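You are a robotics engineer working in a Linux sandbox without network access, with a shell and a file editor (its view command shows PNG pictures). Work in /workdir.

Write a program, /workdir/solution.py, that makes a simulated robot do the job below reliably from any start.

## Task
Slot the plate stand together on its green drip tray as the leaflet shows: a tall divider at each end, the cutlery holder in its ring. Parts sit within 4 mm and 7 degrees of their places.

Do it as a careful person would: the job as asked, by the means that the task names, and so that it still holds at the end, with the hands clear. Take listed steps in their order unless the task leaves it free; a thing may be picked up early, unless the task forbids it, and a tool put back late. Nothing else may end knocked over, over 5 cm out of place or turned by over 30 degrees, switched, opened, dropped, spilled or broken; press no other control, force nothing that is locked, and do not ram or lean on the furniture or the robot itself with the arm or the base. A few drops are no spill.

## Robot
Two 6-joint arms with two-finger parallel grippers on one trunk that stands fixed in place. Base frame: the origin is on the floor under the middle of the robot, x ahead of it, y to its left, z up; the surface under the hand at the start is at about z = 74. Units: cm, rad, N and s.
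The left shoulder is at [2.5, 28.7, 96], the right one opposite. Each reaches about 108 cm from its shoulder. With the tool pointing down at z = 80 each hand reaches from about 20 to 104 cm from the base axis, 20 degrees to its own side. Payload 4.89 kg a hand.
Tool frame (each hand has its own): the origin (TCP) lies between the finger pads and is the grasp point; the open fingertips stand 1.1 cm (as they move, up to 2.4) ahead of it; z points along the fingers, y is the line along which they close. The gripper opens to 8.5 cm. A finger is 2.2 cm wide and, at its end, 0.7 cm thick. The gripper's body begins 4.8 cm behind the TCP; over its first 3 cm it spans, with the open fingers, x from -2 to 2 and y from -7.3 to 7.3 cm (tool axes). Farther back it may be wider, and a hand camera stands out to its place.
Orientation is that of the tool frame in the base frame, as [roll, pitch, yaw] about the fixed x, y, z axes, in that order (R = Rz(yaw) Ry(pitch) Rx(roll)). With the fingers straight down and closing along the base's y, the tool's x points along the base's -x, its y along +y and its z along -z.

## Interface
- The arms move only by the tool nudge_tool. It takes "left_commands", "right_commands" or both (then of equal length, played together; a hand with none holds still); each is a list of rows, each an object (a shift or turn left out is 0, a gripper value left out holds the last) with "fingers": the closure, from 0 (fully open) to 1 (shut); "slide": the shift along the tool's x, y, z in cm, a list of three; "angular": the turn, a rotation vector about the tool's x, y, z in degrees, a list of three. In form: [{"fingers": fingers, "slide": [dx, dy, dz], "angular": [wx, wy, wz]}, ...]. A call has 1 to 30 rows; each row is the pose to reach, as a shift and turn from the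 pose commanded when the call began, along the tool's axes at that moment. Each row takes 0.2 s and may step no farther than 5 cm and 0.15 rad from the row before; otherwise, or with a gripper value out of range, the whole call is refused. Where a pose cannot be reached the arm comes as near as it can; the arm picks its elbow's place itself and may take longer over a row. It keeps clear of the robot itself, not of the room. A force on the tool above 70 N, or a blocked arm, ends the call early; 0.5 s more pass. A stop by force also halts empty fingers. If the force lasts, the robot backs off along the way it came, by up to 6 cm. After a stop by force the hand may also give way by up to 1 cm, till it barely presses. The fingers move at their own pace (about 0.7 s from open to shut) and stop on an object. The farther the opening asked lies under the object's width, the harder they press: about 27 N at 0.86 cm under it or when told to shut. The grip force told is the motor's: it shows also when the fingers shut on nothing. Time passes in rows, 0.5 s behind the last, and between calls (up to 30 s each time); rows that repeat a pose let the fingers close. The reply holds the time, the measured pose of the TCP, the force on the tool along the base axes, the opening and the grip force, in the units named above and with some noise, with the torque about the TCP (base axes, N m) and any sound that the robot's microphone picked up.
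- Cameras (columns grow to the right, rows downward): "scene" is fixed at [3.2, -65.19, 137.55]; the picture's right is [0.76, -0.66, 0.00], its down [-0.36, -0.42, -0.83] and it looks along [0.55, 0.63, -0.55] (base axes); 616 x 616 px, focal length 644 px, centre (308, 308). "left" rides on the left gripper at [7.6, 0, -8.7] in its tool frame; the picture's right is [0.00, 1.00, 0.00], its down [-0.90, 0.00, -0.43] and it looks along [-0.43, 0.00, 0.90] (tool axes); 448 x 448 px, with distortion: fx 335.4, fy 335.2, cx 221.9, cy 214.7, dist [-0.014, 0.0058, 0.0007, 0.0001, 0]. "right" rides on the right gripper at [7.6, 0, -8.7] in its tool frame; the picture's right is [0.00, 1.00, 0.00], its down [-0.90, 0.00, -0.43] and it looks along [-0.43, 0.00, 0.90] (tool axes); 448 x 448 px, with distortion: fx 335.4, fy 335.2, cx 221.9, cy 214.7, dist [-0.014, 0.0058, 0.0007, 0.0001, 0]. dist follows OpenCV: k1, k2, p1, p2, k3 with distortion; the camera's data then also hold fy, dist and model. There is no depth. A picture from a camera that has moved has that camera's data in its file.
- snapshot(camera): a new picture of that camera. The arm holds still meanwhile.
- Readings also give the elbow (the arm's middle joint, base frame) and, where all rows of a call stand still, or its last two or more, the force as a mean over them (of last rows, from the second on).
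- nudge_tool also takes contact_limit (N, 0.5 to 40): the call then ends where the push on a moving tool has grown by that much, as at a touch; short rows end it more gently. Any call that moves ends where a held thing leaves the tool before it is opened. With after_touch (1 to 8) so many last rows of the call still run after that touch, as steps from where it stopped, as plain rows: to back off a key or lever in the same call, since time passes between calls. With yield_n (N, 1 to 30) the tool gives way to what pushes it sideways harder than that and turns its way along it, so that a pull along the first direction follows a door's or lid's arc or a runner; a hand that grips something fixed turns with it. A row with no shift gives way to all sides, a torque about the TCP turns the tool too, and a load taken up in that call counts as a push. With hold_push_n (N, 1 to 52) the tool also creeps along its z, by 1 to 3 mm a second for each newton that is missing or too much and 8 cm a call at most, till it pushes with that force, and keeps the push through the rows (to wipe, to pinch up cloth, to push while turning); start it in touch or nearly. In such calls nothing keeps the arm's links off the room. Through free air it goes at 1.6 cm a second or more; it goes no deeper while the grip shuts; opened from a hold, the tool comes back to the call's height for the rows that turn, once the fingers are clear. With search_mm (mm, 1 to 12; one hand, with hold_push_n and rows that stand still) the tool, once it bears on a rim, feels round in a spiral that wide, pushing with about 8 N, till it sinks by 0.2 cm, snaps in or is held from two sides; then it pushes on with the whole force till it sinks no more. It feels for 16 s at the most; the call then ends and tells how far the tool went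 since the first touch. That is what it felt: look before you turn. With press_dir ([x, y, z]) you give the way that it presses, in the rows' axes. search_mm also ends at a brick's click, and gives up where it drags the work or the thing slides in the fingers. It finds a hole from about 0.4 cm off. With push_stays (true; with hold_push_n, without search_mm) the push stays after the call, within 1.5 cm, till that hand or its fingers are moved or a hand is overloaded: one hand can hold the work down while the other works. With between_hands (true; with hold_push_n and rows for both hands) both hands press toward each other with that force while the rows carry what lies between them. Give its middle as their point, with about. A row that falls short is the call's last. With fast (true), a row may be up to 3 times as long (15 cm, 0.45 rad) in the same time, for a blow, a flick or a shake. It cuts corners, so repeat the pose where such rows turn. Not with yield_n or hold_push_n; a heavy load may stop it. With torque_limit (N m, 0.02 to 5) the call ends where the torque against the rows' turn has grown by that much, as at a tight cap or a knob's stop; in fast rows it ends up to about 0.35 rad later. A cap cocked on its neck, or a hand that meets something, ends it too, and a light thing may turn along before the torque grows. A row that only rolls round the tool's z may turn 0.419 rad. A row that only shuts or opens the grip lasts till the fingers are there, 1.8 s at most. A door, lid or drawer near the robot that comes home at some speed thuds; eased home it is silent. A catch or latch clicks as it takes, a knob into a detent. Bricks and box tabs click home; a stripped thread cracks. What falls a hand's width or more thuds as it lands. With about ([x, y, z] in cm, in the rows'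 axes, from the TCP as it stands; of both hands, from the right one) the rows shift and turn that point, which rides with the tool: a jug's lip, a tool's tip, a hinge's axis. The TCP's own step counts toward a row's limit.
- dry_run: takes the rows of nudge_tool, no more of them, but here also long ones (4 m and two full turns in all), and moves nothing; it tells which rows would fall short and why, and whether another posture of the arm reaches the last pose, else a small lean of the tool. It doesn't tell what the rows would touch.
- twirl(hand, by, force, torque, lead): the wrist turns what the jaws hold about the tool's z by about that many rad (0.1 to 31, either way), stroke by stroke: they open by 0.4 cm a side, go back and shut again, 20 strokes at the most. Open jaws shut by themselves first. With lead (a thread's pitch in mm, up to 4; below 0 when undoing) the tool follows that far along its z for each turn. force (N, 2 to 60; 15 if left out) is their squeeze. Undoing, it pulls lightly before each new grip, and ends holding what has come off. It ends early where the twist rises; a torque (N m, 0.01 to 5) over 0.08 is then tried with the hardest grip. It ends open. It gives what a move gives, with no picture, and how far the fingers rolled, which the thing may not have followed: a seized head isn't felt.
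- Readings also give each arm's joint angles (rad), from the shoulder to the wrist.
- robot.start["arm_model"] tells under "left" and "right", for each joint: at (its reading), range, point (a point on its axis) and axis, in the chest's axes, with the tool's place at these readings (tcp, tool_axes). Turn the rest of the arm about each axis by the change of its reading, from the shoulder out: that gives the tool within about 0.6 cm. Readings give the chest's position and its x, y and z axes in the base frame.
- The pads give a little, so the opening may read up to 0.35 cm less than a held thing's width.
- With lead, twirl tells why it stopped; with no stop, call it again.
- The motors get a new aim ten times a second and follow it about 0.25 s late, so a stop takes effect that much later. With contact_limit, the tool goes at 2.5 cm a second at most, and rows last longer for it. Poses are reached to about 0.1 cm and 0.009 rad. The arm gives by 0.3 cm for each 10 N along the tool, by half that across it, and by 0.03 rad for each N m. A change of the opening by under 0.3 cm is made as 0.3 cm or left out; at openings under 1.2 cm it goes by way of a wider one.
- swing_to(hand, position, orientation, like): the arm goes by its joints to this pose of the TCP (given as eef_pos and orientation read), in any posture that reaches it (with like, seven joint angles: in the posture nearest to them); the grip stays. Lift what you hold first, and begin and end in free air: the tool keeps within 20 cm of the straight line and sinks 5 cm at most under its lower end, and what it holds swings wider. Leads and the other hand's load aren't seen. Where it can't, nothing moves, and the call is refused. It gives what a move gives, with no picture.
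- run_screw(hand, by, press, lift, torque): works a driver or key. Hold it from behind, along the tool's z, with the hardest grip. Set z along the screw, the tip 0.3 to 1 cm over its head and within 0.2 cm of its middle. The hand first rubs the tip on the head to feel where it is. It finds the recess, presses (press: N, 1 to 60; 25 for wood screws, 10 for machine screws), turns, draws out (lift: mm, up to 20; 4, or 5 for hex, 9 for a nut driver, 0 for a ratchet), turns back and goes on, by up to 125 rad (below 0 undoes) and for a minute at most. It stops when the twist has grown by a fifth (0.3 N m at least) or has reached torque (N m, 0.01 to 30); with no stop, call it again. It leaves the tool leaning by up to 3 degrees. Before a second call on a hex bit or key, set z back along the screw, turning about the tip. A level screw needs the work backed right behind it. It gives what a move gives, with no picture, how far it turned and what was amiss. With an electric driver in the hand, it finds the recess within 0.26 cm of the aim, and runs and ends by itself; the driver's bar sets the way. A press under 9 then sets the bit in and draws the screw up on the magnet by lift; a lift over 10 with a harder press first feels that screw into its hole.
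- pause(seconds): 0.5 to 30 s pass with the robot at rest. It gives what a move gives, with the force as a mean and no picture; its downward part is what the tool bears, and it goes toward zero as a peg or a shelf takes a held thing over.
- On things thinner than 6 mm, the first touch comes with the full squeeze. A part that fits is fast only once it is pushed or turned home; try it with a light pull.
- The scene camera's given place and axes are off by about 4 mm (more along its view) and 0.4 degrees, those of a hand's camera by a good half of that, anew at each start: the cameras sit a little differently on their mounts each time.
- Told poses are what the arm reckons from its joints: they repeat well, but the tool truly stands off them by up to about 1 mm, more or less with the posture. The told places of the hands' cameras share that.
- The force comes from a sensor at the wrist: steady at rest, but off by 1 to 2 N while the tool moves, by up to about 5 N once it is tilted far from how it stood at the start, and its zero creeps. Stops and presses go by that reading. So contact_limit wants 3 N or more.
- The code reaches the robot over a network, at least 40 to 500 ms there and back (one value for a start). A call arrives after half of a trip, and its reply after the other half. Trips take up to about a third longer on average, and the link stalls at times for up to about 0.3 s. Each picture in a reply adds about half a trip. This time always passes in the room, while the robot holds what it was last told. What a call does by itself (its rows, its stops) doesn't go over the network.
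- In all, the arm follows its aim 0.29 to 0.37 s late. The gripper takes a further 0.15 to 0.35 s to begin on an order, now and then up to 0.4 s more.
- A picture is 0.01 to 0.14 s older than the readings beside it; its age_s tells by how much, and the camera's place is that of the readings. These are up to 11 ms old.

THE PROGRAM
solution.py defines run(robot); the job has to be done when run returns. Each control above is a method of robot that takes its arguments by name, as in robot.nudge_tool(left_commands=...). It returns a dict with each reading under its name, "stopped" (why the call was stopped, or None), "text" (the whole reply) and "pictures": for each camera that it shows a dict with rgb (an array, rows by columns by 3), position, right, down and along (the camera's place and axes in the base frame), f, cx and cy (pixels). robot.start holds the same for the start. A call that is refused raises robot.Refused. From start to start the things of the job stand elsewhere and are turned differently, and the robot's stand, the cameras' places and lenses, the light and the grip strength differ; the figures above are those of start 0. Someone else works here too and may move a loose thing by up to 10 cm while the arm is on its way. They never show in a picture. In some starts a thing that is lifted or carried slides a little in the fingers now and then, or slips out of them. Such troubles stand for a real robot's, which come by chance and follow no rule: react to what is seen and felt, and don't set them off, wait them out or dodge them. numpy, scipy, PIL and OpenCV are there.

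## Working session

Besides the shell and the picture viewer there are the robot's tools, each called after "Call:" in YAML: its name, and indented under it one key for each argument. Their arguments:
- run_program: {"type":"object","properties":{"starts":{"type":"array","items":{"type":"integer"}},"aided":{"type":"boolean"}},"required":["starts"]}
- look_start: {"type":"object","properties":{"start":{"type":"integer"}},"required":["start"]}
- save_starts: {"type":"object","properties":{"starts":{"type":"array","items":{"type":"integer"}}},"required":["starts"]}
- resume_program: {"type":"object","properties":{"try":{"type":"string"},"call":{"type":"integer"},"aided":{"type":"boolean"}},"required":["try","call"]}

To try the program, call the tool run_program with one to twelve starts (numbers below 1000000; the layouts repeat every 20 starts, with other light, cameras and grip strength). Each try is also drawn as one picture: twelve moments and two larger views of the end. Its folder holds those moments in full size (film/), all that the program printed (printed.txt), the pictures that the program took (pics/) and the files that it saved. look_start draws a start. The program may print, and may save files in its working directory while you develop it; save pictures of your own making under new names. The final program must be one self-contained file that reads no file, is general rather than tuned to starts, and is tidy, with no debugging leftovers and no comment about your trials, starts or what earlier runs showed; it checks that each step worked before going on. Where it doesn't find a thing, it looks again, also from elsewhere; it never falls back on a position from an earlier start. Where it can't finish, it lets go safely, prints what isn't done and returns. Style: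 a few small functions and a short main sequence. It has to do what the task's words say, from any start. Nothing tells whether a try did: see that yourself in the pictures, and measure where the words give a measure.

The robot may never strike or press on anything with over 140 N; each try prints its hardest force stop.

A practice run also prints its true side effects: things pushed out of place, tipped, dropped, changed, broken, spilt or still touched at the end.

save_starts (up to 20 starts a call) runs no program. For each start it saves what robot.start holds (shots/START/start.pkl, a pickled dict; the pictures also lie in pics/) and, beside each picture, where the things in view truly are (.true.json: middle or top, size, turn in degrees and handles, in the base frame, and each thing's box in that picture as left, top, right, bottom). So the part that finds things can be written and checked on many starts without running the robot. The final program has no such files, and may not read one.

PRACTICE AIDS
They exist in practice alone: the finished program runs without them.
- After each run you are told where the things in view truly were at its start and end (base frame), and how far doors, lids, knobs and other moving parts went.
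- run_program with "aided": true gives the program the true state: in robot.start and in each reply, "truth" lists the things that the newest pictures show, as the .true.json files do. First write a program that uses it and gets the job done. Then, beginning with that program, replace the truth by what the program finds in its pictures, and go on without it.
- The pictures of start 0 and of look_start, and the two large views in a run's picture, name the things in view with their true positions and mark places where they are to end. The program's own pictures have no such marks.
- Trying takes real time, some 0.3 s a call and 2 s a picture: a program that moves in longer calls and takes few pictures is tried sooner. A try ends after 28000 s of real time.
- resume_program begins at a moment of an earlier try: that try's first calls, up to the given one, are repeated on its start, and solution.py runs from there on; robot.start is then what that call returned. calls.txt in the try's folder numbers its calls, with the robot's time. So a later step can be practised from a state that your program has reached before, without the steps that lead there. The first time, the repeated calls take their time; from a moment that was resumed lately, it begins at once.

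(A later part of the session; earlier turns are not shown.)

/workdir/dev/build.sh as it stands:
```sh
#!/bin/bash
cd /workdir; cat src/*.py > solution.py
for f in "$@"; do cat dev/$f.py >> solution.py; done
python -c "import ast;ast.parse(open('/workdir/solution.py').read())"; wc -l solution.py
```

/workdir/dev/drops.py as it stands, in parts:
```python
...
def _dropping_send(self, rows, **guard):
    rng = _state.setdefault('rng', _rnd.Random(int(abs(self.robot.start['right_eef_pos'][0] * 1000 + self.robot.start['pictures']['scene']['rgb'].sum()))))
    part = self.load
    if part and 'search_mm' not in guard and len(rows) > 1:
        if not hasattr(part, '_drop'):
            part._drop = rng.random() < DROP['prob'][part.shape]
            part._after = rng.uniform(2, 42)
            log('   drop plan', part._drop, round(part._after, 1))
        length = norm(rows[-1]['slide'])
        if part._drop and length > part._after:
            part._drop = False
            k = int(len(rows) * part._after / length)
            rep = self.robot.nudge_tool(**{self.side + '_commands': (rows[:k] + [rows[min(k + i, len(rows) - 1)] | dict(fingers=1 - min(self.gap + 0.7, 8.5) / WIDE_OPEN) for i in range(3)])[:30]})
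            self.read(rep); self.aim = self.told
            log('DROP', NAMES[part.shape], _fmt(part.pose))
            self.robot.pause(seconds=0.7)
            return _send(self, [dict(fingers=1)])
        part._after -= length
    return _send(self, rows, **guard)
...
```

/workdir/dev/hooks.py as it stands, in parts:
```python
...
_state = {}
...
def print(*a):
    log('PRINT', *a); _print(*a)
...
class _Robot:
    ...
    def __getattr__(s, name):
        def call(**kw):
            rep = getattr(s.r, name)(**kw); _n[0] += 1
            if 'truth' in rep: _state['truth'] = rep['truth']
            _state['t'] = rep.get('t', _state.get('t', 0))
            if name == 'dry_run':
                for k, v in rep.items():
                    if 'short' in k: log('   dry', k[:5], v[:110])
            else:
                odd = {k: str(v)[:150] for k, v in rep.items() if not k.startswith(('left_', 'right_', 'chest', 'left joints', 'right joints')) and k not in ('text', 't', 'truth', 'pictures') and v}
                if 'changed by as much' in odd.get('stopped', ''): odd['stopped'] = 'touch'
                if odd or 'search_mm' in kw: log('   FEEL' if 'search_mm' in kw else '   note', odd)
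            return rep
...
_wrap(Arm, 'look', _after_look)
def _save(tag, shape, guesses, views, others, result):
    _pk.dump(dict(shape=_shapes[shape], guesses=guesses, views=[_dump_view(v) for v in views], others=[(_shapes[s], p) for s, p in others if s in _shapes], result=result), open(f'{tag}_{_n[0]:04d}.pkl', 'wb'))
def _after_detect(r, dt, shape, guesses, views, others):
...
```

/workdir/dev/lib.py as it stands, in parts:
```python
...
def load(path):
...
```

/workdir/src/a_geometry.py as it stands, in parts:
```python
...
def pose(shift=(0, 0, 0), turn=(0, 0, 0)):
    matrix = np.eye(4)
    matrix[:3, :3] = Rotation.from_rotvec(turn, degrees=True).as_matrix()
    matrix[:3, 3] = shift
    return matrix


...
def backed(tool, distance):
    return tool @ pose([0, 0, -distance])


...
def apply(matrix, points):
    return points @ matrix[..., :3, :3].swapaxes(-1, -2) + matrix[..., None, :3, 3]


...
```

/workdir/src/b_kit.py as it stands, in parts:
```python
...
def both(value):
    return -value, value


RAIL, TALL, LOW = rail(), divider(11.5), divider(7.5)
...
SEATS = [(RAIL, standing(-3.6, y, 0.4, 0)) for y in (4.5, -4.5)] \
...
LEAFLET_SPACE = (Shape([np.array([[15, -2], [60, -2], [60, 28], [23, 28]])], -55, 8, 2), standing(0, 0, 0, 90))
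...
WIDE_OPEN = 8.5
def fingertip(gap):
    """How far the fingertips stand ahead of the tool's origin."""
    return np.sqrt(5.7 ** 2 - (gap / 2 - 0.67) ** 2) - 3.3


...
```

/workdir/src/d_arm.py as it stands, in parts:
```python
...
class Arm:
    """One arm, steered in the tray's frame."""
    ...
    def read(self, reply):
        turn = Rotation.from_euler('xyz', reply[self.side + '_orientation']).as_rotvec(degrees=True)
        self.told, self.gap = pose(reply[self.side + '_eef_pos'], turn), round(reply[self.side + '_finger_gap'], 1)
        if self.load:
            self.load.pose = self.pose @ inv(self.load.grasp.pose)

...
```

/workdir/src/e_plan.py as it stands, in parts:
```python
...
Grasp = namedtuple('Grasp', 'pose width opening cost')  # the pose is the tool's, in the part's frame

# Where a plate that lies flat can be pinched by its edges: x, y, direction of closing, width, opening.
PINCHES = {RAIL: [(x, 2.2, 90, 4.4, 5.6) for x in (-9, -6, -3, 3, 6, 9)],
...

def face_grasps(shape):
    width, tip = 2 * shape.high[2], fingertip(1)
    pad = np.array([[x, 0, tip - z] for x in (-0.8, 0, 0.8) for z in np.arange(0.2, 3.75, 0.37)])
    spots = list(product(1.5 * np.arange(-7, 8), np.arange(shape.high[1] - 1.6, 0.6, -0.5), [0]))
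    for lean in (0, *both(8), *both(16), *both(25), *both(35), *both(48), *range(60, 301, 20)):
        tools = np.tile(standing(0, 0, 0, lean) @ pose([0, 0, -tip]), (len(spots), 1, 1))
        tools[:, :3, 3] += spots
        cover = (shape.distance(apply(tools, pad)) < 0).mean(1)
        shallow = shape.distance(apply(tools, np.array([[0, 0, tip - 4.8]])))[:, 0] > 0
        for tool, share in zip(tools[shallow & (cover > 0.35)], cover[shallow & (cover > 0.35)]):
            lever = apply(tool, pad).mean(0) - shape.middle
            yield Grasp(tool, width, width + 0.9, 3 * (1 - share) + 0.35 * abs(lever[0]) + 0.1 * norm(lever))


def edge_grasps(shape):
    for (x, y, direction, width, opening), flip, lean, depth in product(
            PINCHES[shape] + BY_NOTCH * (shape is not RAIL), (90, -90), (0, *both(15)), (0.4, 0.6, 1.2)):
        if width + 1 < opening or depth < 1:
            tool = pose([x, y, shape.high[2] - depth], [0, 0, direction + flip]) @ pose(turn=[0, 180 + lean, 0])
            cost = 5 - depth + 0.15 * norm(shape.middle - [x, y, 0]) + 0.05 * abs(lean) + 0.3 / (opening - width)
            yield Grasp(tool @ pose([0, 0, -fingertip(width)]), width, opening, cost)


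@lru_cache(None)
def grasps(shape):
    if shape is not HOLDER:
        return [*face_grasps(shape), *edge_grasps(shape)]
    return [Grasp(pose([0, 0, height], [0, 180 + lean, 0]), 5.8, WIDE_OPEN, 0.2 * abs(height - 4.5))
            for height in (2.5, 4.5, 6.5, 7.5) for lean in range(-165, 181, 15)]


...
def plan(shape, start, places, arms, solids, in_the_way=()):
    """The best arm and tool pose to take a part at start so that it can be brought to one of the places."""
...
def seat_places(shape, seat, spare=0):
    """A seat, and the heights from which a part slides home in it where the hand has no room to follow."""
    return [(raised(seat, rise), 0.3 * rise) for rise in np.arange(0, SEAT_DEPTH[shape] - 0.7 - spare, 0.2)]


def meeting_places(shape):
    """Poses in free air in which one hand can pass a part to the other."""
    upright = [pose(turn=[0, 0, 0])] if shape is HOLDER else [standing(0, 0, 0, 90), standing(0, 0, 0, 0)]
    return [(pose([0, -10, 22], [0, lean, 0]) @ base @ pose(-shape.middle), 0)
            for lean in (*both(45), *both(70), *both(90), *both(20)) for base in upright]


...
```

View /workdir/runs/014_start7/film.png

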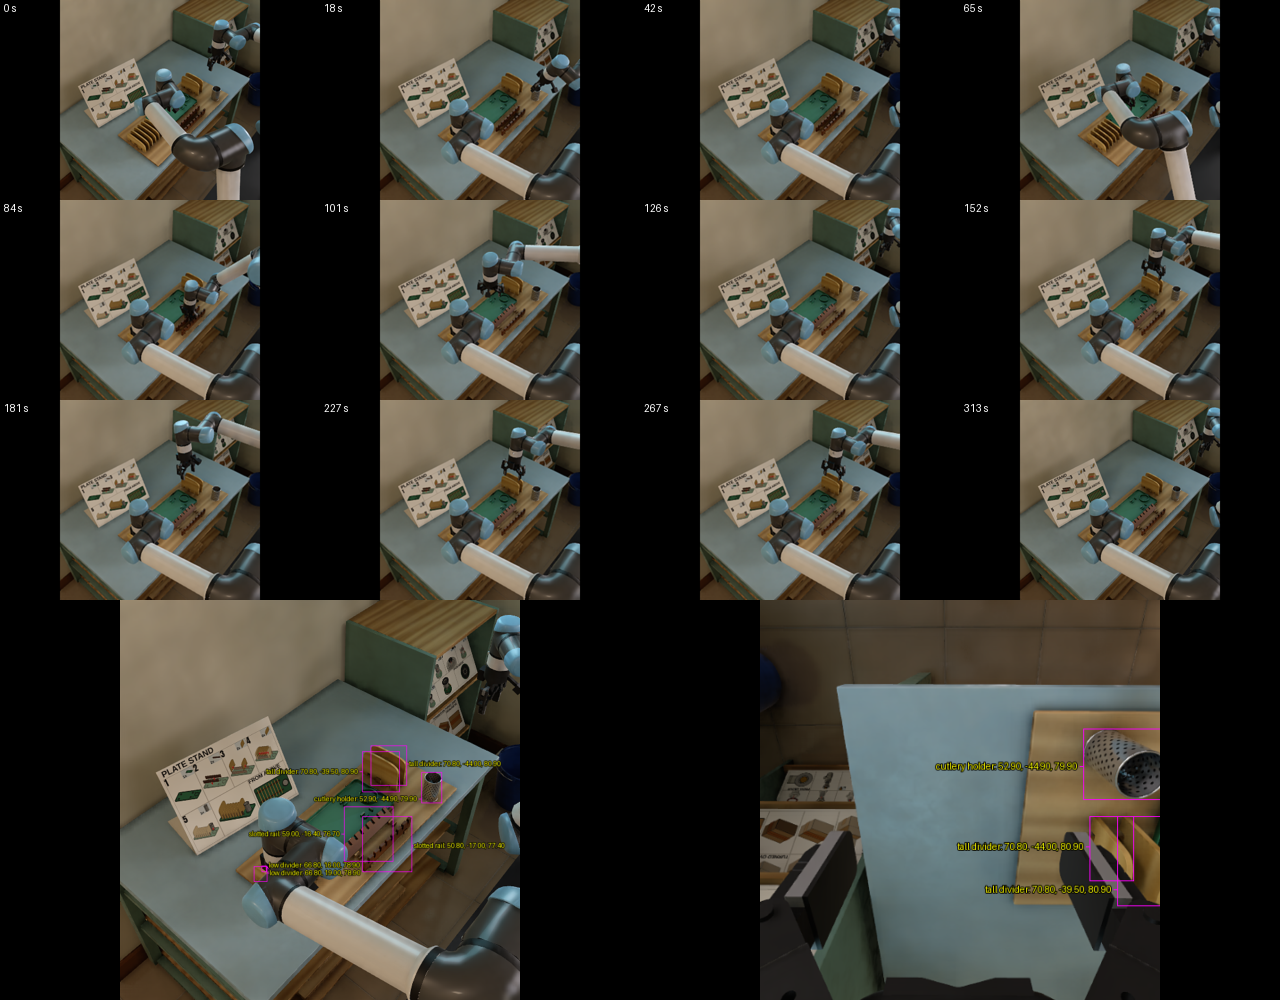

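```bash
cd /workdir && python - <<'EOF'
p='src/e_plan.py'
s=open(p).read()
i,j=s.index('# Where a plate that lies flat'),s.index('def face_grasps')
s=s[:i]+'''# Where a plate that lies flat can be pinched by its edges: x, y, direction of closing, span, and room for the fingers.
BY_NOTCH = [(x, 0.45, 0, 2.45, 0.4) for x in both(6.275)] + [(0, 0.45, 0, 7.9, 0.4)]
PINCHES = {RAIL: [(x, 2.2, 90, 4.4, 1.2) for x in range(-9, 10, 3)],
           LOW: [(x, 3.73, 90, 7.45, 1.05) for x in (-2.5, 0, 2.5)] + BY_NOTCH,
           TALL: BY_NOTCH}


'''+s[j:]
i,j=s.index('def edge_grasps'),s.index('@lru_cache(None)\ndef grasps')
s=s[:i]+'''def edge_grasps(shape):
    for (x, y, direction, span, slack), side, roll in product(PINCHES[shape], both(90), (0, 12, 24, 36)):
        width = span * np.cos(np.radians(roll)) + 2 * shape.high[2] * np.sin(np.radians(roll))
        edge = pose([x, y, shape.high[2]], [0, 0, direction + side]) @ pose([0, span / 2, 0], [roll, 0, 0])
        for flip, lean, depth in product((0, 180), (0, *both(15), *both(30)), (0.4, 0.6, 1.2)):
            if not (roll and slack < 1 or flip and not roll):
                tool = edge @ pose([0, -width / 2, 0], [0, 0, flip]) @ pose(turn=[0, 180 + lean, 0])
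                cost = 5 - depth + 0.15 * norm(shape.middle - [x, y, 0]) + 0.05 * (abs(lean) + roll) + 0.3 / slack
                yield Grasp(backed(tool, fingertip(width) - depth), width, round(min(width + slack, WIDE_OPEN), 1), cost)


'''+s[j:]
open(p,'w').write(s)
h='dev/hooks.py'
s=open(h).read()
s=s.replace("'left joints', 'right joints'))","'left joints', 'right joints', 'stopped in'))")
s=s.replace("if 'changed by as much' in odd.get('stopped', ''): odd['stopped'] = 'touch'","if 'changed by as much' in odd.get('stopped', ''): odd['stopped'] = 'touch'\n                if 'left the tool' in odd.get('stopped', ''): odd['stopped'] = 'left tool'")
s=s.replace("def _save(tag, shape, guesses, views, others, result):\n    _pk.dump(dict(","def _save(tag, shape, guesses, views, others, result):\n    _pk.dump(dict(model=_state['job'].right.robot.start['arm_model'], ")
open(h,'w').write(s)
EOF
cat >> dev/lib.py <<'EOF'

_START = pickle.load(open('/workdir/shots/0/start.pkl', 'rb'))
class FakeRobot:
    start = _START
    def dry_run(self, **k): return {}
def fake_arms(site):
    arms = Arm(FakeRobot(), 'left'), Arm(FakeRobot(), 'right')
    arms[0].other, arms[1].other = arms[::-1]
    for a in arms: a.site = site
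    return arms
def show(choice, start):
    if not choice: return None
    a, g = choice
    return a.side, round(float(g.width), 2), 'tip', apply(g.pose, np.array([[0, 0, fingertip(g.width)]]))[0], 'z', (start @ g.pose)[:3, 2], 'y in part', g.pose[:3, 1], round(float(g.cost), 2)
np.set_printoptions(precision=2, suppress=True, linewidth=200)
EOF
cat > /tmp/a.py <<'EOF'
exec(open('/workdir/dev/lib.py').read())
import time
shape,guesses,views,others,res=load('runs/014_start7/detect_0080.pkl')
arms=fake_arms(views[0].arm.site)
t=time.time();print([len(grasps(s)) for s in (RAIL,TALL,LOW)],time.time()-t)
for places in (seat_places(shape,SEATS[0][1],0.45),meeting_places(shape)):
    t=time.time()
    print(show(plan(shape,res,places,arms,others+[LEAFLET_SPACE]),res),time.time()-t)
EOF
python /tmp/a.py
```

```text
[2824, 1716, 2072] 0.1270134449005127
None 2.1593048572540283
('right', 4.43, 'tip', array([-0.  ,  1.78,  0.95]), 'z', array([ 0.  ,  0.14, -0.99]), 'y in part', array([ 0.  , -0.91, -0.41]), 5.85) 1.128767967224121
```

```bash
cd /workdir && sed -i 's/^DROP = .*/DROP = dict(prob={RAIL: 0.35, TALL: 0.4, LOW: 0.35, HOLDER: 0.8})/; s/rng.uniform(2, 42)/rng.uniform(5, {RAIL: 22, TALL: 35, LOW: 45, HOLDER: 30}[part.shape])/' dev/drops.py && dev/build.sh hooks drops
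```

```text
1189 solution.py
```

Call:
run_program:
  starts: [7,4,8,9,10,12,14,15,16,17]
  aided: true

```text
start 7: the program ran to its end; ended at 985 s after 588 calls; force stops 0; side effects: none; picture: runs/015_start7/film.png
truly, at the start (base frame, cm): slotted rail middle [55.3, -17.0, 77.4], turned -90.0 degrees; slotted rail middle [50.8, -17.0, 77.4], turned -90.0 degrees; low divider middle [66.8, 19.0, 78.9], turned -90.0 degrees; low divider middle [66.8, 16.0, 78.9], turned -90.0 degrees; low divider middle [66.8, 13.0, 78.9], turned -90.0 degrees; low divider middle [66.8, 10.0, 78.9], turned -90.0 degrees; low divider middle [66.8, 7.0, 78.9], turned -90.0 degrees; low divider middle [66.8, 4.0, 78.9], turned -90.0 degrees; tall divider middle [70.8, -39.5, 80.9], turned -90.0 degrees; tall divider middle [70.8, -44.0, 80.9], turned -90.0 degrees; cutlery holder middle [52.9, -44.9, 79.9], turned -14.0 degrees; plate stand board middle [64.8, -17.0, 75.9], turned -90.0 degrees; drip tray middle [68.8, -17.0, 76.1], turned -90.0 degrees
truly, at the end (base frame, cm): slotted rail middle [73.2, -13.3, 77.8], turned -90.0 degrees; slotted rail middle [64.2, -13.4, 77.8], turned -90.0 degrees; low divider middle [66.8, 19.0, 78.9], turned -90.0 degrees; low divider middle [68.2, -1.9, 83.7], turned -89.0 degrees; low divider middle [68.7, -11.9, 80.1], turned -90.0 degrees; low divider middle [68.7, -14.8, 80.1], turned -90.0 degrees; low divider middle [68.7, -17.9, 80.1], turned -90.0 degrees; low divider middle [68.8, -20.9, 80.1], turned -90.0 degrees; tall divider middle [68.7, -2.8, 82.1], turned -90.0 degrees; tall divider middle [68.7, -23.9, 82.1], turned -90.0 degrees; cutlery holder middle [52.9, -44.9, 79.9], turned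 -14.0 degrees
the tall divider slipped out of the right hand; trying again
the right hand was held up on its way; trying again
the low divider slipped out of the right hand; trying again
the low divider slipped out of the left hand; trying again
the low divider slipped out of the left hand; trying again
neither hand can get at the low divider; trying again
neither hand can get at the low divider; trying again
neither hand can get at the low divider; trying again
neither hand can get at the low divider; trying again
neither hand can get at the low divider; trying again
FAILED a low divider could not be seated
Giving up: a low divider could not be seated
Not in place: low divider, low divider, cutlery holder

start 4: the program ran to its end; ended at 855 s after 540 calls; force stops 0; side effects: none; picture: runs/015_start4/film.png
truly, at the start (base frame, cm): slotted rail middle [50.3, -12.0, 77.4], turned -90.0 degrees; slotted rail middle [45.8, -12.0, 77.4], turned -90.0 degrees; low divider middle [61.8, 24.0, 78.9], turned -90.0 degrees; low divider middle [61.8, 21.0, 78.9], turned -90.0 degrees; low divider middle [61.8, 18.0, 78.9], turned -90.0 degrees; low divider middle [61.8, 15.0, 78.9], turned -90.0 degrees; low divider middle [61.8, 12.0, 78.9], turned -90.0 degrees; low divider middle [61.8, 9.0, 78.9], turned -90.0 degrees; tall divider middle [65.8, -34.5, 80.9], turned -90.0 degrees; tall divider middle [65.8, -39.0, 80.9], turned -90.0 degrees; cutlery holder middle [53.7, -46.7, 79.9], turned -126.0 degrees; drip tray middle [63.8, -12.0, 76.1], turned -90.0 degrees; plate stand board middle [59.8, -12.0, 75.9], turned -90.0 degrees
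truly, at the end (base frame, cm): slotted rail middle [68.3, -8.2, 77.8], turned -90.0 degrees; slotted rail middle [59.3, -8.2, 77.8], turned -90.0 degrees; low divider middle [63.8, -0.8, 80.1], turned -90.0 degrees; low divider middle [63.8, -3.8, 80.1], turned -90.0 degrees; low divider middle [63.8, -6.7, 80.1], turned -90.0 degrees; low divider middle [63.9, -9.7, 80.1], turned -90.0 degrees; low divider middle [63.9, -12.7, 80.1], turned -90.0 degrees; low divider middle [63.9, -15.7, 80.1], turned -90.0 degrees; tall divider middle [63.8, 2.3, 82.1], turned -90.0 degrees; tall divider middle [63.9, -18.7, 82.1], turned -90.0 degrees; cutlery holder middle [63.8, -25.2, 80.3], turned 6.0 degrees
the rail slipped out of the right hand; trying again
the low divider slipped out of the right hand; trying again
the low divider slipped out of the left hand; trying again
the cutlery holder slipped out of the right hand; trying again
the right hand was held up on its way; trying again
The plate stand is complete.

start 8: the program ran to its end; ended at 2680 s after 12209 calls; force stops 0; side effects: pr fin1 is still touched; picture: runs/015_start8/film.png
truly, at the start (base frame, cm): slotted rail middle [55.3, -17.0, 77.4], turned -90.0 degrees; slotted rail middle [50.8, -17.0, 77.4], turned -90.0 degrees; low divider middle [66.8, 19.0, 78.9], turned -90.0 degrees; low divider middle [66.8, 16.0, 78.9], turned -90.0 degrees; low divider middle [66.8, 13.0, 78.9], turned -90.0 degrees; low divider middle [66.8, 10.0, 78.9], turned -90.0 degrees; low divider middle [66.8, 7.0, 78.9], turned -90.0 degrees; low divider middle [66.8, 4.0, 78.9], turned -90.0 degrees; tall divider middle [70.8, -39.5, 80.9], turned -90.0 degrees; tall divider middle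 [70.8, -44.0, 80.9], turned -90.0 degrees; cutlery holder middle [48.6, -48.2, 79.9], turned 18.0 degrees; drip tray middle [68.8, -17.0, 76.1], turned -90.0 degrees; plate stand board middle [64.8, -17.0, 75.9], turned -90.0 degrees
truly, at the end (base frame, cm): slotted rail middle [73.3, -13.3, 77.8], turned -90.0 degrees; slotted rail middle [64.3, -13.3, 77.8], turned -90.0 degrees; low divider middle [66.8, 19.0, 78.9], turned -90.0 degrees; low divider middle [67.8, 5.2, 79.4], turned 121.0 degrees; low divider middle [68.8, -11.8, 80.1], turned -90.0 degrees; low divider middle [68.8, -14.8, 80.1], turned -90.0 degrees; low divider middle [68.8, -17.8, 80.1], turned -90.0 degrees; low divider middle [68.8, -20.8, 80.1], turned -90.0 degrees; tall divider middle [68.8, -2.8, 82.1], turned -90.0 degrees; tall divider middle [68.8, -23.8, 82.1], turned -90.0 degrees; cutlery holder middle [48.6, -48.2, 79.9], turned 18.0 degrees; drip tray middle [68.8, -17.0, 76.1], turned -90.0 degrees; plate stand board middle [64.8, -17.0, 75.9], turned -90.0 degrees; plate stand leaflet middle [96.8, 14.8, 87.3], turned -88.0 degrees
the rail slipped out of the right hand; trying again
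the right hand was held up on its way; trying again
the low divider slipped out of the left hand; trying again
the low divider slipped out of the left hand; trying again
the low divider could not be passed to the other hand; trying again
the low divider could not be passed to the other hand; trying again
the low divider could not be passed to the other hand; trying again
the low divider could not be passed to the other hand; trying again
the low divider could not be passed to the other hand; trying again
the low divider could not be passed to the other hand; trying again
the low divider could not be passed to the other hand; trying again
the low divider could not be passed to the other hand; trying again
the low divider could not be passed to the other hand; trying again
the low divider could not be passed to the other hand; trying again
FAILED a low divider could not be seated
Giving up: a low divider could not be seated
Not in place: low divider, low divider, cutlery holder

start 9: the program ran to its end; ended at 1200 s after 1031 calls; force stops 0; side effects: none; picture: runs/015_start9/film.png
truly, at the start (base frame, cm): slotted rail middle [50.3, -12.0, 77.4], turned -90.0 degrees; slotted rail middle [45.8, -12.0, 77.4], turned -90.0 degrees; low divider middle [61.8, 24.0, 78.9], turned -90.0 degrees; low divider middle [61.8, 21.0, 78.9], turned -90.0 degrees; low divider middle [61.8, 18.0, 78.9], turned -90.0 degrees; low divider middle [61.8, 15.0, 78.9], turned -90.0 degrees; low divider middle [61.8, 12.0, 78.9], turned -90.0 degrees; low divider middle [61.8, 9.0, 78.9], turned -90.0 degrees; tall divider middle [65.8, -34.5, 80.9], turned -90.0 degrees; tall divider middle [65.8, -39.0, 80.9], turned -90.0 degrees; cutlery holder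 middle [47.4, -34.9, 79.9], turned -21.0 degrees; plate stand board middle [59.8, -12.0, 75.9], turned -90.0 degrees; drip tray middle [63.8, -12.0, 76.1], turned -90.0 degrees; plate stand leaflet middle [94.7, 12.8, 87.3], turned -89.0 degrees
truly, at the end (base frame, cm): slotted rail middle [68.3, -9.2, 78.4], turned -90.0 degrees; slotted rail middle [59.3, -9.4, 78.4], turned -90.0 degrees; low divider middle [61.8, 24.0, 78.9], turned -90.0 degrees; low divider middle [61.8, 21.0, 78.9], turned -90.0 degrees; low divider middle [61.8, 18.0, 78.9], turned -90.0 degrees; low divider middle [61.8, 15.0, 78.9], turned -90.0 degrees; low divider middle [61.8, 12.0, 78.9], turned -90.0 degrees; low divider middle [61.8, 9.0, 78.9], turned -90.0 degrees; tall divider middle [63.8, 1.2, 82.5], turned -89.0 degrees; tall divider middle [63.6, -13.8, 81.2], turned 90.0 degrees; cutlery holder middle [47.4, -34.9, 79.9], turned -21.0 degrees
the tall divider slipped out of the right hand; trying again
the tall divider slipped out of the right hand; trying again
neither hand can get at the tall divider; trying again
neither hand can get at the tall divider; trying again
a tall divider was not found; trying again
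FAILED a tall divider could not be seated
Giving up: a tall divider could not be seated
Not in place: tall divider, low divider, low divider, low divider, low divider, low divider, low divider, cutlery holder

start 10: the program ran to its end; ended at 931 s after 575 calls; force stops 0; side effects: none; picture: runs/015_start10/film.png
truly, at the start (base frame, cm): slotted rail middle [50.3, -17.0, 77.4], turned -90.0 degrees; slotted rail middle [45.8, -17.0, 77.4], turned -90.0 degrees; low divider middle [61.8, 19.0, 78.9], turned -90.0 degrees; low divider middle [61.8, 16.0, 78.9], turned -90.0 degrees; low divider middle [61.8, 13.0, 78.9], turned -90.0 degrees; low divider middle [61.8, 10.0, 78.9], turned -90.0 degrees; low divider middle [61.8, 7.0, 78.9], turned -90.0 degrees; low divider middle [61.8, 4.0, 78.9], turned -90.0 degrees; tall divider middle [65.8, -39.5, 80.9], turned -90.0 degrees; tall divider middle [65.8, -44.0, 80.9], turned -90.0 degrees; cutlery holder middle [44.3, -47.4, 79.9], turned -56.0 degrees; drip tray middle [63.8, -17.0, 76.1], turned -90.0 degrees; plate stand board middle [59.8, -17.0, 75.9], turned -90.0 degrees; plate stand leaflet middle [95.0, 2.3, 87.3], turned -102.0 degrees
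truly, at the end (base frame, cm): slotted rail middle [68.3, -13.5, 77.8], turned -90.0 degrees; slotted rail middle [59.3, -13.5, 77.8], turned -90.0 degrees; low divider middle [63.8, -9.0, 80.1], turned -90.0 degrees; low divider middle [63.9, -12.0, 80.1], turned -90.0 degrees; low divider middle [63.8, -14.9, 80.1], turned -90.0 degrees; low divider middle [63.8, -17.9, 80.1], turned -90.0 degrees; low divider middle [63.8, -21.0, 80.1], turned -90.0 degrees; tall divider middle [63.9, -24.0, 82.1], turned -90.0 degrees; cutlery holder middle [63.8, -30.5, 80.3], turned 22.0 degrees
the rail did not enter its seat; trying again
the rail did not enter its seat; trying again
the rail did not enter its seat; trying again
the rail did not enter its seat; trying again
the low divider slipped out of the right hand; trying again
the right hand was held up on its way; trying again
the right hand was held up on its way; trying again
the right hand was held up on its way; trying again
the right hand was held up on its way; trying again
the right hand was held up on its way; trying again
the right hand was held up on its way; trying again
the right hand was held up on its way; trying again
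the cutlery holder did not enter its seat; trying again
The plate stand is complete.

start 12: the program crashed; ended at 297 s after 795 calls; force stops 0; side effects: pr rail1 is still touched; picture: runs/015_start12/film.png
truly, at the start (base frame, cm): slotted rail middle [50.3, -12.0, 77.4], turned -90.0 degrees; slotted rail middle [45.8, -12.0, 77.4], turned -90.0 degrees; low divider middle [61.8, 24.0, 78.9], turned -90.0 degrees; low divider middle [61.8, 21.0, 78.9], turned -90.0 degrees; low divider middle [61.8, 18.0, 78.9], turned -90.0 degrees; low divider middle [61.8, 15.0, 78.9], turned -90.0 degrees; low divider middle [61.8, 12.0, 78.9], turned -90.0 degrees; low divider middle [61.8, 9.0, 78.9], turned -90.0 degrees; tall divider middle [65.8, -34.5, 80.9], turned -90.0 degrees; tall divider middle [65.8, -39.0, 80.9], turned -90.0 degrees; cutlery holder middle [53.3, -39.3, 79.9], turned 87.0 degrees; plate stand board middle [59.8, -12.0, 75.9], turned -90.0 degrees; drip tray middle [63.8, -12.0, 76.1], turned -90.0 degrees
truly, at the end (base frame, cm): slotted rail middle [68.3, -8.3, 77.8], turned -90.0 degrees; slotted rail middle [59.4, -8.1, 80.5], turned -90.0 degrees; low divider middle [61.8, 24.0, 78.9], turned -90.0 degrees; low divider middle [61.8, 21.0, 78.9], turned -90.0 degrees; low divider middle [61.8, 18.0, 78.9], turned -90.0 degrees; low divider middle [61.8, 15.0, 78.9], turned -90.0 degrees; low divider middle [61.8, 12.0, 78.9], turned -90.0 degrees; low divider middle [61.8, 9.0, 78.9], turned -90.0 degrees; tall divider middle [65.8, -34.5, 80.9], turned -90.0 degrees; tall divider middle [65.8, -39.0, 80.9], turned -90.0 degrees; cutlery holder middle [53.3, -39.3, 79.9], turned 86.0 degrees;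 plate stand board middle [59.8, -12.0, 75.9], turned -90.0 degrees; drip tray middle [63.8, -12.0, 76.1], turned -90.0 degrees; plate stand leaflet middle [92.4, 2.3, 87.3], turned -90.0 degrees
  ~^^^^^^^^^
  File "solution.py", line 1041, in install
    self.advance(shape, seat)
    ~~~~~~~~~~~~^^^^^^^^^^^^^
  File "solution.py", line 1034, in advance
    self.insert(part, seat)
    ~~~~~~~~~~~^^^^^^^^^^^^
  File "solution.py", line 1011, in insert
    self.check_grasp(part)
    ~~~~~~~~~~~~~~~~^^^^^^
  File "solution.py", line 926, in check_grasp
    views = self.look_closely(part, part.pose, arm, arm.other, (25, 45, 65, 85), 1)
  File "solution.py", line 871, in look_closely
    more = self.visit(watcher, sorted(tools, key=shown, reverse=True), count)
  File "solution.py", line 855, in visit
    self.travel(arm, tool, WIDE_OPEN)
    ~~~~~~~~~~~^^^^^^^^^^^^^^^^^^^^^^
  File "solution.py", line 832, in travel
    self.travel(arm, spun(arm.pose, -twist), descend=False)
    ~~~~~~~~~~~^^^^^^^^^^^^^^^^^^^^^^^^^^^^^^^^^^^^^^^^^^^^
  File "solution.py", line 832, in travel
    self.travel(arm, spun(arm.pose, -twist), descend=False)
    ~~~~~~~~~~~^^^^^^^^^^^^^^^^^^^^^^^^^^^^^^^^^^^^^^^^^^^^
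  File "solution.py", line 832, in travel
    self.travel(arm, spun(arm.pose, -twist), descend=False)
    ~~~~~~~~~~~^^^^^^^^^^^^^^^^^^^^^^^^^^^^^^^^^^^^^^^^^^^^
  [Previous line repeated 979 more times]
  File "solution.py", line 48, in spun
    return pose(matrix[:3, 3], [0, 0, angle]) @ pose(turn=turn_of(matrix))
                                                          ~~~~~~~^^^^^^^^
  File "solution.py", line 29, in turn_of
    return Rotation.from_matrix(matrix[:3, :3]).as_rotvec(degrees=True)
           ~~~~~~~~~~~~~~~~~~~~^^^^^^^^^^^^^^^^
  File "scipy/spatial/transform/_rotation.pyx", line 1151, in scipy.spatial.transform._rotation.Rotation.from_matrix
    if not (np.all(np.isfinite(atol)) and np.all(np.isfinite(rtol))):
            ~~~~~~^^^^^^^^^^^^^^^^^^^
    return _wrapreduction_any_all(a, np.logical_and, 'all', axis, out,
                                  keepdims=keepdims, where=where)
    return reduction(axis=axis, out=out, **passkwargs)
RecursionError: maximum recursion depth exceeded

start 14: the program crashed; ended at 385 s after 942 calls; force stops 0; side effects: pr rail1 is still touched; picture: runs/015_start14/film.png
truly, at the start (base frame, cm): slotted rail middle [50.3, -7.0, 77.4], turned -90.0 degrees; slotted rail middle [45.8, -7.0, 77.4], turned -90.0 degrees; low divider middle [61.8, 29.0, 78.9], turned -90.0 degrees; low divider middle [61.8, 26.0, 78.9], turned -90.0 degrees; low divider middle [61.8, 23.0, 78.9], turned -90.0 degrees; low divider middle [61.8, 20.0, 78.9], turned -90.0 degrees; low divider middle [61.8, 17.0, 78.9], turned -90.0 degrees; low divider middle [61.8, 14.0, 78.9], turned -90.0 degrees; tall divider middle [65.8, -29.5, 80.9], turned -90.0 degrees; tall divider middle [65.8, -34.0, 80.9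], turned -90.0 degrees; cutlery holder middle [48.0, -31.6, 79.9], turned -19.0 degrees; drip tray middle [63.8, -7.0, 76.1], turned -90.0 degrees; plate stand board middle [59.8, -7.0, 75.9], turned -90.0 degrees; plate stand leaflet middle [97.4, 13.6, 87.3], turned -104.0 degrees
truly, at the end (base frame, cm): slotted rail middle [68.3, -3.4, 77.8], turned -90.0 degrees; slotted rail middle [59.4, -3.4, 80.6], turned -90.0 degrees; low divider middle [61.8, 29.0, 78.9], turned -90.0 degrees; low divider middle [61.8, 26.0, 78.9], turned -90.0 degrees; low divider middle [61.8, 23.0, 78.9], turned -90.0 degrees; low divider middle [61.8, 20.0, 78.9], turned -90.0 degrees; tall divider middle [65.8, -29.5, 80.9], turned -90.0 degrees; cutlery holder middle [48.0, -31.6, 79.9], turned -19.0 degrees; plate stand board middle [59.8, -7.0, 75.9], turned -90.0 degrees; drip tray middle [63.8, -7.0, 76.1], turned -90.0 degrees; plate stand leaflet middle [97.4, 13.6, 87.3], turned -104.0 degrees
  ~^^^^^^^^^
  File "solution.py", line 1041, in install
    self.advance(shape, seat)
    ~~~~~~~~~~~~^^^^^^^^^^^^^
  File "solution.py", line 1034, in advance
    self.insert(part, seat)
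    ~~~~~~~~~~~^^^^^^^^^^^^
  File "solution.py", line 1011, in insert
    self.check_grasp(part)
    ~~~~~~~~~~~~~~~~^^^^^^
  File "solution.py", line 926, in check_grasp
    views = self.look_closely(part, part.pose, arm, arm.other, (25, 45, 65, 85), 1)
  File "solution.py", line 871, in look_closely
    more = self.visit(watcher, sorted(tools, key=shown, reverse=True), count)
  File "solution.py", line 855, in visit
    self.travel(arm, tool, WIDE_OPEN)
    ~~~~~~~~~~~^^^^^^^^^^^^^^^^^^^^^^
  File "solution.py", line 832, in travel
    self.travel(arm, spun(arm.pose, -twist), descend=False)
    ~~~~~~~~~~~^^^^^^^^^^^^^^^^^^^^^^^^^^^^^^^^^^^^^^^^^^^^
  File "solution.py", line 832, in travel
    self.travel(arm, spun(arm.pose, -twist), descend=False)
    ~~~~~~~~~~~^^^^^^^^^^^^^^^^^^^^^^^^^^^^^^^^^^^^^^^^^^^^
  File "solution.py", line 832, in travel
    self.travel(arm, spun(arm.pose, -twist), descend=False)
    ~~~~~~~~~~~^^^^^^^^^^^^^^^^^^^^^^^^^^^^^^^^^^^^^^^^^^^^
  [Previous line repeated 979 more times]
  File "solution.py", line 48, in spun
    return pose(matrix[:3, 3], [0, 0, angle]) @ pose(turn=turn_of(matrix))
                                                          ~~~~~~~^^^^^^^^
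  File "solution.py", line 29, in turn_of
    return Rotation.from_matrix(matrix[:3, :3]).as_rotvec(degrees=True)
           ~~~~~~~~~~~~~~~~~~~~^^^^^^^^^^^^^^^^
  File "scipy/spatial/transform/_rotation.pyx", line 1151, in scipy.spatial.transform._rotation.Rotation.from_matrix
    if not (np.all(np.isfinite(atol)) and np.all(np.isfinite(rtol))):
            ~~~~~~^^^^^^^^^^^^^^^^^^^
    return _wrapreduction_any_all(a, np.logical_and, 'all', axis, out,
                                  keepdims=keepdims, where=where)
    return reduction(axis=axis, out=out, **passkwargs)
RecursionError: maximum recursion depth exceeded

start 15: the program ran to its end; ended at 1058 s after 1352 calls; force stops 0; side effects: none; picture: runs/015_start15/film.png
truly, at the start (base frame, cm): slotted rail middle [55.3, -2.0, 77.4], turned -90.0 degrees; slotted rail middle [50.8, -2.0, 77.4], turned -90.0 degrees; low divider middle [66.8, 34.0, 78.9], turned -90.0 degrees; low divider middle [66.8, 31.0, 78.9], turned -90.0 degrees; low divider middle [66.8, 28.0, 78.9], turned -90.0 degrees; low divider middle [66.8, 25.0, 78.9], turned -90.0 degrees; low divider middle [66.8, 22.0, 78.9], turned -90.0 degrees; low divider middle [66.8, 19.0, 78.9], turned -90.0 degrees; tall divider middle [70.8, -24.5, 80.9], turned -90.0 degrees; tall divider middle [70.8, -29.0, 80.9], turned -90.0 degrees; cutlery holder middle [51.5, -31.1, 79.9], turned -52.0 degrees; plate stand board middle [64.8, -2.0, 75.9], turned -90.0 degrees; drip tray middle [68.8, -2.0, 76.1], turned -90.0 degrees
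truly, at the end (base frame, cm): slotted rail middle [73.4, 1.5, 77.8], turned -90.0 degrees; slotted rail middle [64.4, 1.5, 77.8], turned 90.0 degrees; low divider middle [68.9, 9.0, 80.1], turned -90.0 degrees; low divider middle [68.9, 6.0, 80.1], turned -90.0 degrees; low divider middle [69.0, 3.0, 80.1], turned -90.0 degrees; low divider middle [68.9, 0.1, 80.1], turned -90.0 degrees; low divider middle [68.9, -3.0, 80.1], turned -90.0 degrees; low divider middle [68.9, -6.0, 80.1], turned -90.0 degrees; tall divider middle [69.0, 12.0, 82.1], turned -90.0 degrees; tall divider middle [69.0, -9.0, 82.1], turned -90.0 degrees; cutlery holder middle [68.9, -15.3, 80.3], turned -1.0 degrees
the rail slipped out of the right hand; trying again
the right hand was held up on its way; trying again
the rail slipped out of the right hand; trying again
the rail slipped out of the right hand; trying again
the right hand was held up on its way; trying again
the rail could not be gripped; trying again
the rail slipped out of the right hand; trying again
The plate stand is complete.

start 16: the program ran to its end; ended at 311 s after 203 calls; force stops 0; side effects: none; picture: runs/015_start16/film.png
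truly, at the start (base frame, cm): slotted rail middle [60.3, -12.0, 77.4], turned -90.0 degrees; slotted rail middle [55.8, -12.0, 77.4], turned -90.0 degrees; low divider middle [71.8, 24.0, 78.9], turned -90.0 degrees; low divider middle [71.8, 21.0, 78.9], turned -90.0 degrees; low divider middle [71.8, 18.0, 78.9], turned -90.0 degrees; low divider middle [71.8, 15.0, 78.9], turned -90.0 degrees; low divider middle [71.8, 12.0, 78.9], turned -90.0 degrees; low divider middle [71.8, 9.0, 78.9], turned -90.0 degrees; tall divider middle [75.8, -34.5, 80.9], turned -90.0 degrees; tall divider middle [75.8, -39.0, 80.9], turned -90.0 degrees; cutlery holder middle [54.4, -39.5, 79.9], turned -5.0 degrees; plate stand board middle [69.8, -12.0, 75.9], turned -90.0 degrees; drip tray middle [73.8, -12.0, 76.1], turned -90.0 degrees
truly, at the end (base frame, cm): slotted rail middle [78.6, -10.3, 77.8], turned -90.0 degrees; slotted rail middle [69.7, -10.2, 77.8], turned -90.0 degrees; low divider middle [73.3, 22.1, 78.9], turned -89.0 degrees; low divider middle [72.8, 19.1, 78.9], turned -90.0 degrees; low divider middle [72.0, 16.1, 78.9], turned -90.0 degrees; low divider middle [72.0, 13.1, 78.9], turned -90.0 degrees; low divider middle [72.0, 10.1, 78.9], turned -90.0 degrees; low divider middle [72.0, 7.1, 78.9], turned -90.0 degrees; tall divider middle [64.2, -12.4, 78.4], turned 180.0 degrees; tall divider middle [76.0, -40.9, 80.9], turned -90.0 degrees; cutlery holder middle [54.6, -41.3, 79.9], turned -5.0 degrees; plate stand board middle [70.0, -13.9, 75.9], turned -90.0 degrees; drip tray middle [74.1, -13.8, 76.1], turned -90.0 degrees; plate stand leaflet middle [102.8, 19.0, 87.3], turned -84.0 degrees
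the tall divider slipped out of the right hand; trying again
the left hand was held up on its way; trying again
the tall divider could not be gripped; trying again
the left hand was held up on its way; trying again
the left hand was held up on its way; trying again
the left hand was held up on its way; trying again
the left hand was held up on its way; trying again
the left hand was held up on its way; trying again
the left hand was held up on its way; trying again
the left hand was held up on its way; trying again
the left hand was held up on its way; trying again
FAILED a tall divider could not be seated
Giving up: a tall divider could not be seated
Not in place: tall divider, tall divider, low divider, low divider, low divider, low divider, low divider, low divider, cutlery holder

start 17: the program ran to its end; ended at 3381 s after 10821 calls; force stops 0; side effects: none; picture: runs/015_start17/film.png
truly, at the start (base frame, cm): slotted rail middle [55.3, -17.0, 77.4], turned -90.0 degrees; slotted rail middle [50.8, -17.0, 77.4], turned -90.0 degrees; low divider middle [66.8, 19.0, 78.9], turned -90.0 degrees; low divider middle [66.8, 16.0, 78.9], turned -90.0 degrees; low divider middle [66.8, 13.0, 78.9], turned -90.0 degrees; low divider middle [66.8, 10.0, 78.9], turned -90.0 degrees; low divider middle [66.8, 7.0, 78.9], turned -90.0 degrees; low divider middle [66.8, 4.0, 78.9], turned -90.0 degrees; tall divider middle [70.8, -39.5, 80.9], turned -90.0 degrees; tall divider middle [70.8, -44.0, 80.9], turned -90.0 degrees; cutlery holder middle [57.7, -39.9, 79.9], turned -127.0 degrees; plate stand board middle [64.8, -17.0, 75.9], turned -90.0 degrees; drip tray middle [68.8, -17.0, 76.1], turned -90.0 degrees
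truly, at the end (base frame, cm): slotted rail middle [73.5, -13.3, 77.8], turned -90.0 degrees; slotted rail middle [64.5, -13.3, 77.8], turned -90.0 degrees; low divider middle [66.9, 6.0, 78.2], turned -177.0 degrees; low divider middle [69.0, -8.7, 80.1], turned -90.0 degrees; low divider middle [69.0, -11.8, 80.1], turned -90.0 degrees; low divider middle [69.0, -14.7, 80.1], turned -90.0 degrees; low divider middle [69.0, -17.7, 80.1], turned -90.0 degrees; low divider middle [69.0, -20.7, 80.1], turned -90.0 degrees; tall divider middle [68.9, -2.8, 82.1], turned -90.0 degrees; tall divider middle [69.0, -23.8, 82.1], turned -90.0 degrees; cutlery holder middle [57.7, -39.9, 79.9], turned -127.0 degrees
the rail slipped out of the right hand; trying again
the tall divider slipped out of the right hand; trying again
the tall divider could not be gripped; trying again
the low divider slipped out of the right hand; trying again
the low divider slipped out of the left hand; trying again
the low divider slipped out of the left hand; trying again
the low divider could not be passed to the other hand; trying again
the low divider could not be passed to the other hand; trying again
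the low divider could not be passed to the other hand; trying again
the low divider could not be passed to the other hand; trying again
the low divider could not be passed to the other hand; trying again
the low divider could not be passed to the other hand; trying again
the low divider could not be passed to the other hand; trying again
the low divider could not be passed to the other hand; trying again
the low divider could not be passed to the other hand; trying again
the low divider could not be passed to the other hand; trying again
FAILED a low divider could not be seated
Giving up: a low divider could not be seated
Not in place: low divider, cutlery holder
```

```bash
cd /workdir; cat runs/015_*/log.txt | grep 'note' | grep -v -e "'touch'}" | sed -e 's/^\[[0-9]* [0-9]*s\]//; s/row [0-9]*//g; s/rows [0-9, ]*//; s/short by.*//; s/[0-9.]* cm//; s/, approached as far as the arm can//' | cut -c1-170 | sort | uniq -c | sort -rn | head -20; echo; cat runs/015_*/log.txt | grep ' dry ' | sed -e 's/^\[[0-9]* [0-9]*s\]//; s/row [0-9]*//g; s/[0-9.]* cm.*//; s/short by.*//' | cut -c1-120 | sort | uniq -c | sort -rn | head; grep -h -e 'detect' runs/015_*/log.txt | grep -v 'holder.*tilt 0' | sed -e 's/divider//; s/views//; s/  */ /g' | cut -c1-130 | awk '!s[$4 $5 $6]++' | head -60
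```

```text
      9     note {'left hand out of reach': " (: the arm can't take that pose from this posture; 
      8     note {'stops so far': '1'}
      8     note {'heard': 'thud'}
      7     note {'hardest press of base, trunk or arm so far': '45 N', 'stops so far': '1'}
      3     note {'stopped': 'left tool'}
      3     note {'right hand out of reach': ' (: joint 6 at its end (1 is at the shoulder); 
      2     note {'stopped': 'touch', 'hardest press of base, trunk or arm so far': '45 N', 'stops so far': '1'}
      1     note {'stopped': 'stopped in  (left hand): the arm was blocked; the commanded pose is now the measured one', 'stops so far': '1'}

  21895     dry left  , 2, 3, 4, 5 (: the arm would meet the other arm; 
    891     dry left  , 2, 3, 4 (: the arm would meet the other arm; 
    365     dry left  , 5 (: the arm would meet the other arm; 
    317     dry left  , 3, 4, 5 (: the arm would meet the other arm; 
    177     dry left  , 2, 3, 4, 5 (: joint 6 at its end (1 is at the shoulder); 
    166     dry left  , 4, 5 (: the arm would meet the other arm; 
    115     dry left  , 2, 3, 4 (: the arm would meet the robot's body; 
     81     dry left  , 5 (: the arm can't take that pose from this posture; 
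     74     dry left  , 3, 4 (: the arm would meet the other arm; 
     54     dry left  , 5 (: joint 3 at its end (1 is at the shoulder); 
[293 482s] detect low 6 [-2.05 -0.35 3.03] [69. 70. 69.] ERR [ 0.08 0.07 -0.01] yaw -89.0 tilt 0 3.1s
[112 148s] detect rail 6 [ -1.76 -11.43 0.37] [ 0. 172. 53.] ERR [ 0.06 -0.19 -0.14] yaw -90.0 tilt 57 4.3s
[75 97s] detect rail 6 [-3.15 -0.21 0.87] [ 0. 177. 31.] ERR [-0.2 -0.18 -0.16] yaw -90.0 tilt 71 4.1s
[908 332s] detect rail 6 [-2.56 -8.22 0.87] [ 0. -175. -41.] ERR [-0.15 -0.07 -0.15] yaw -90.0 tilt 64 3.9s
[938 385s] detect rail 6 [-2.53 -8.47 1.13] [21. -0. -0.] ERR [-0.12 -0.1 -0.07] yaw -90.0 tilt 64 4.1s
[972 444s] detect rail 6 [-2.52 -8.39 1.1 ] [ 0. -177. -33.] ERR [-0.14 -0.11 -0.08] yaw -90.0 tilt 64 3.6s
[147 210s] detect tall 6 [ 0.2 -0.04 5.25] [-127. 128. -0.] ERR [-0.05 0.04 -0.05] yaw -83.0 tilt 90 3.5s
[111 164s] detect rail 6 [-3.3 -9.05 2.16] [-1. 0. 1.] ERR [ 0.21 0.1 -0.02] yaw -89.0 tilt 90 4.5s
[986 537s] detect tall 6 [15.69 0.57 2.19] [ 115. -114. -23.] ERR [ 0.21 0.14 -0.01] yaw -90.0 tilt 67 3.0s
[1017 583s] detect tall 6 [15.73 0.72 2.17] [18. 18. 89.] ERR [ 0.22 0.11 -0.04] yaw -90.0 tilt 67 3.1s
[1507 815s] detect low 6 [-20.87 -2.43 0.03] [ 69. -69. -69.] ERR [ 0.13 -0.03 0.02] yaw -90.0 tilt 0 3.3s
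[1665 1082s] detect low 6 [-32.88 -2.53 -0.01] [69. 69. 69.] ERR [ 0.18 0.1 -0.01] yaw -90.0 tilt 0 3.0s
[1727 1182s] detect low 6 [-26.57 -1.71 3. ] [ 0. 0. -94.] ERR [ 0.27 0.09 -0.06] yaw -178.0 tilt 90 3.0s
[283 446s] detect low 6 [-23.88 -1.96 -0.04] [69. 70. 69.] ERR [ 0.05 -0. -0.09] yaw -90.0 tilt 0 3.0s
[377 598s] detect low 6 [-7.32 -0.35 4.85] [69. 70. 69.] ERR [-0.11 -0.02 -0.01] yaw -90.0 tilt 0 3.4s
[136 215s] detect tall 6 [22.56 1.99 0.03] [ 69. -69. -69.] ERR [ 0. 0.09 -0.04] yaw -90.0 tilt 0 3.0s
[309 529s] detect low 6 [-25.19 -1.71 2.18] [ 95. -95. -48.] ERR [0.17 0.19 0.02] yaw -90.0 tilt 36 3.4s
[389 668s] detect low 6 [-5.16 0.01 1.22] [69. 70. 69.] ERR [ 0.08 0.16 -0.03] yaw -90.0 tilt 0 3.4s
[427 732s] detect low 6 [-8.15 26.22 5.23] [ -2. -84. 151.] ERR [24.32 3.54 -2.94] yaw -90.0 tilt 0 3.2s
[439 756s] detect low 3 None 1.8s
[457 776s] detect low 6 None 3.4s
[496 828s] detect low 6 [-15.07 -0.37 4.94] [ 70. -69. -69.] ERR [0.2 0.09 0.1 ] yaw -89.0 tilt 0 3.0s
[517 862s] detect low 6 [-15.16 -0.5 4.79] [69. 70. 70.] ERR [ 0.06 0.17 -0.05] yaw -89.0 tilt 0 3.0s
[586 975s] detect low 6 [-15.15 -0.48 4.81] [ 69. -69. -69.] ERR [ 0.1 0.16 -0.03] yaw -89.0 tilt 0 3.0s
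[361 569s] detect low 6 [-5.15 -0.04 1.26] [69. 70. 69.] ERR [-0.15 -0.07 -0.03] yaw -90.0 tilt 0 3.2s
[396 618s] detect low 6 [-25.78 -1.39 3.03] [ -0. 0. -87.] ERR [-0.05 -0.08 -0.12] yaw -178.0 tilt 90 3.3s
[211 345s] detect tall 6 [20.57 1.46 2.22] [ 130. -124. -0.] ERR [-0.05 -0.11 -0.11] yaw 30.0 tilt 90 2.6s
[762 800s] detect tall 6 None 2.9s
[824 887s] detect tall 6 [-3.53 25.71 5.51] [-91. 90. 53.] ERR [25.56 -3.9 -1.96] yaw -89.0 tilt 0 4.1s
[835 911s] detect tall 3 None 1.9s
[858 944s] detect tall 6 [-3.55 25.69 5.54] [ 47. -47. 81.] ERR [25.53 -3.88 -1.92] yaw -89.0 tilt 0 3.9s
```

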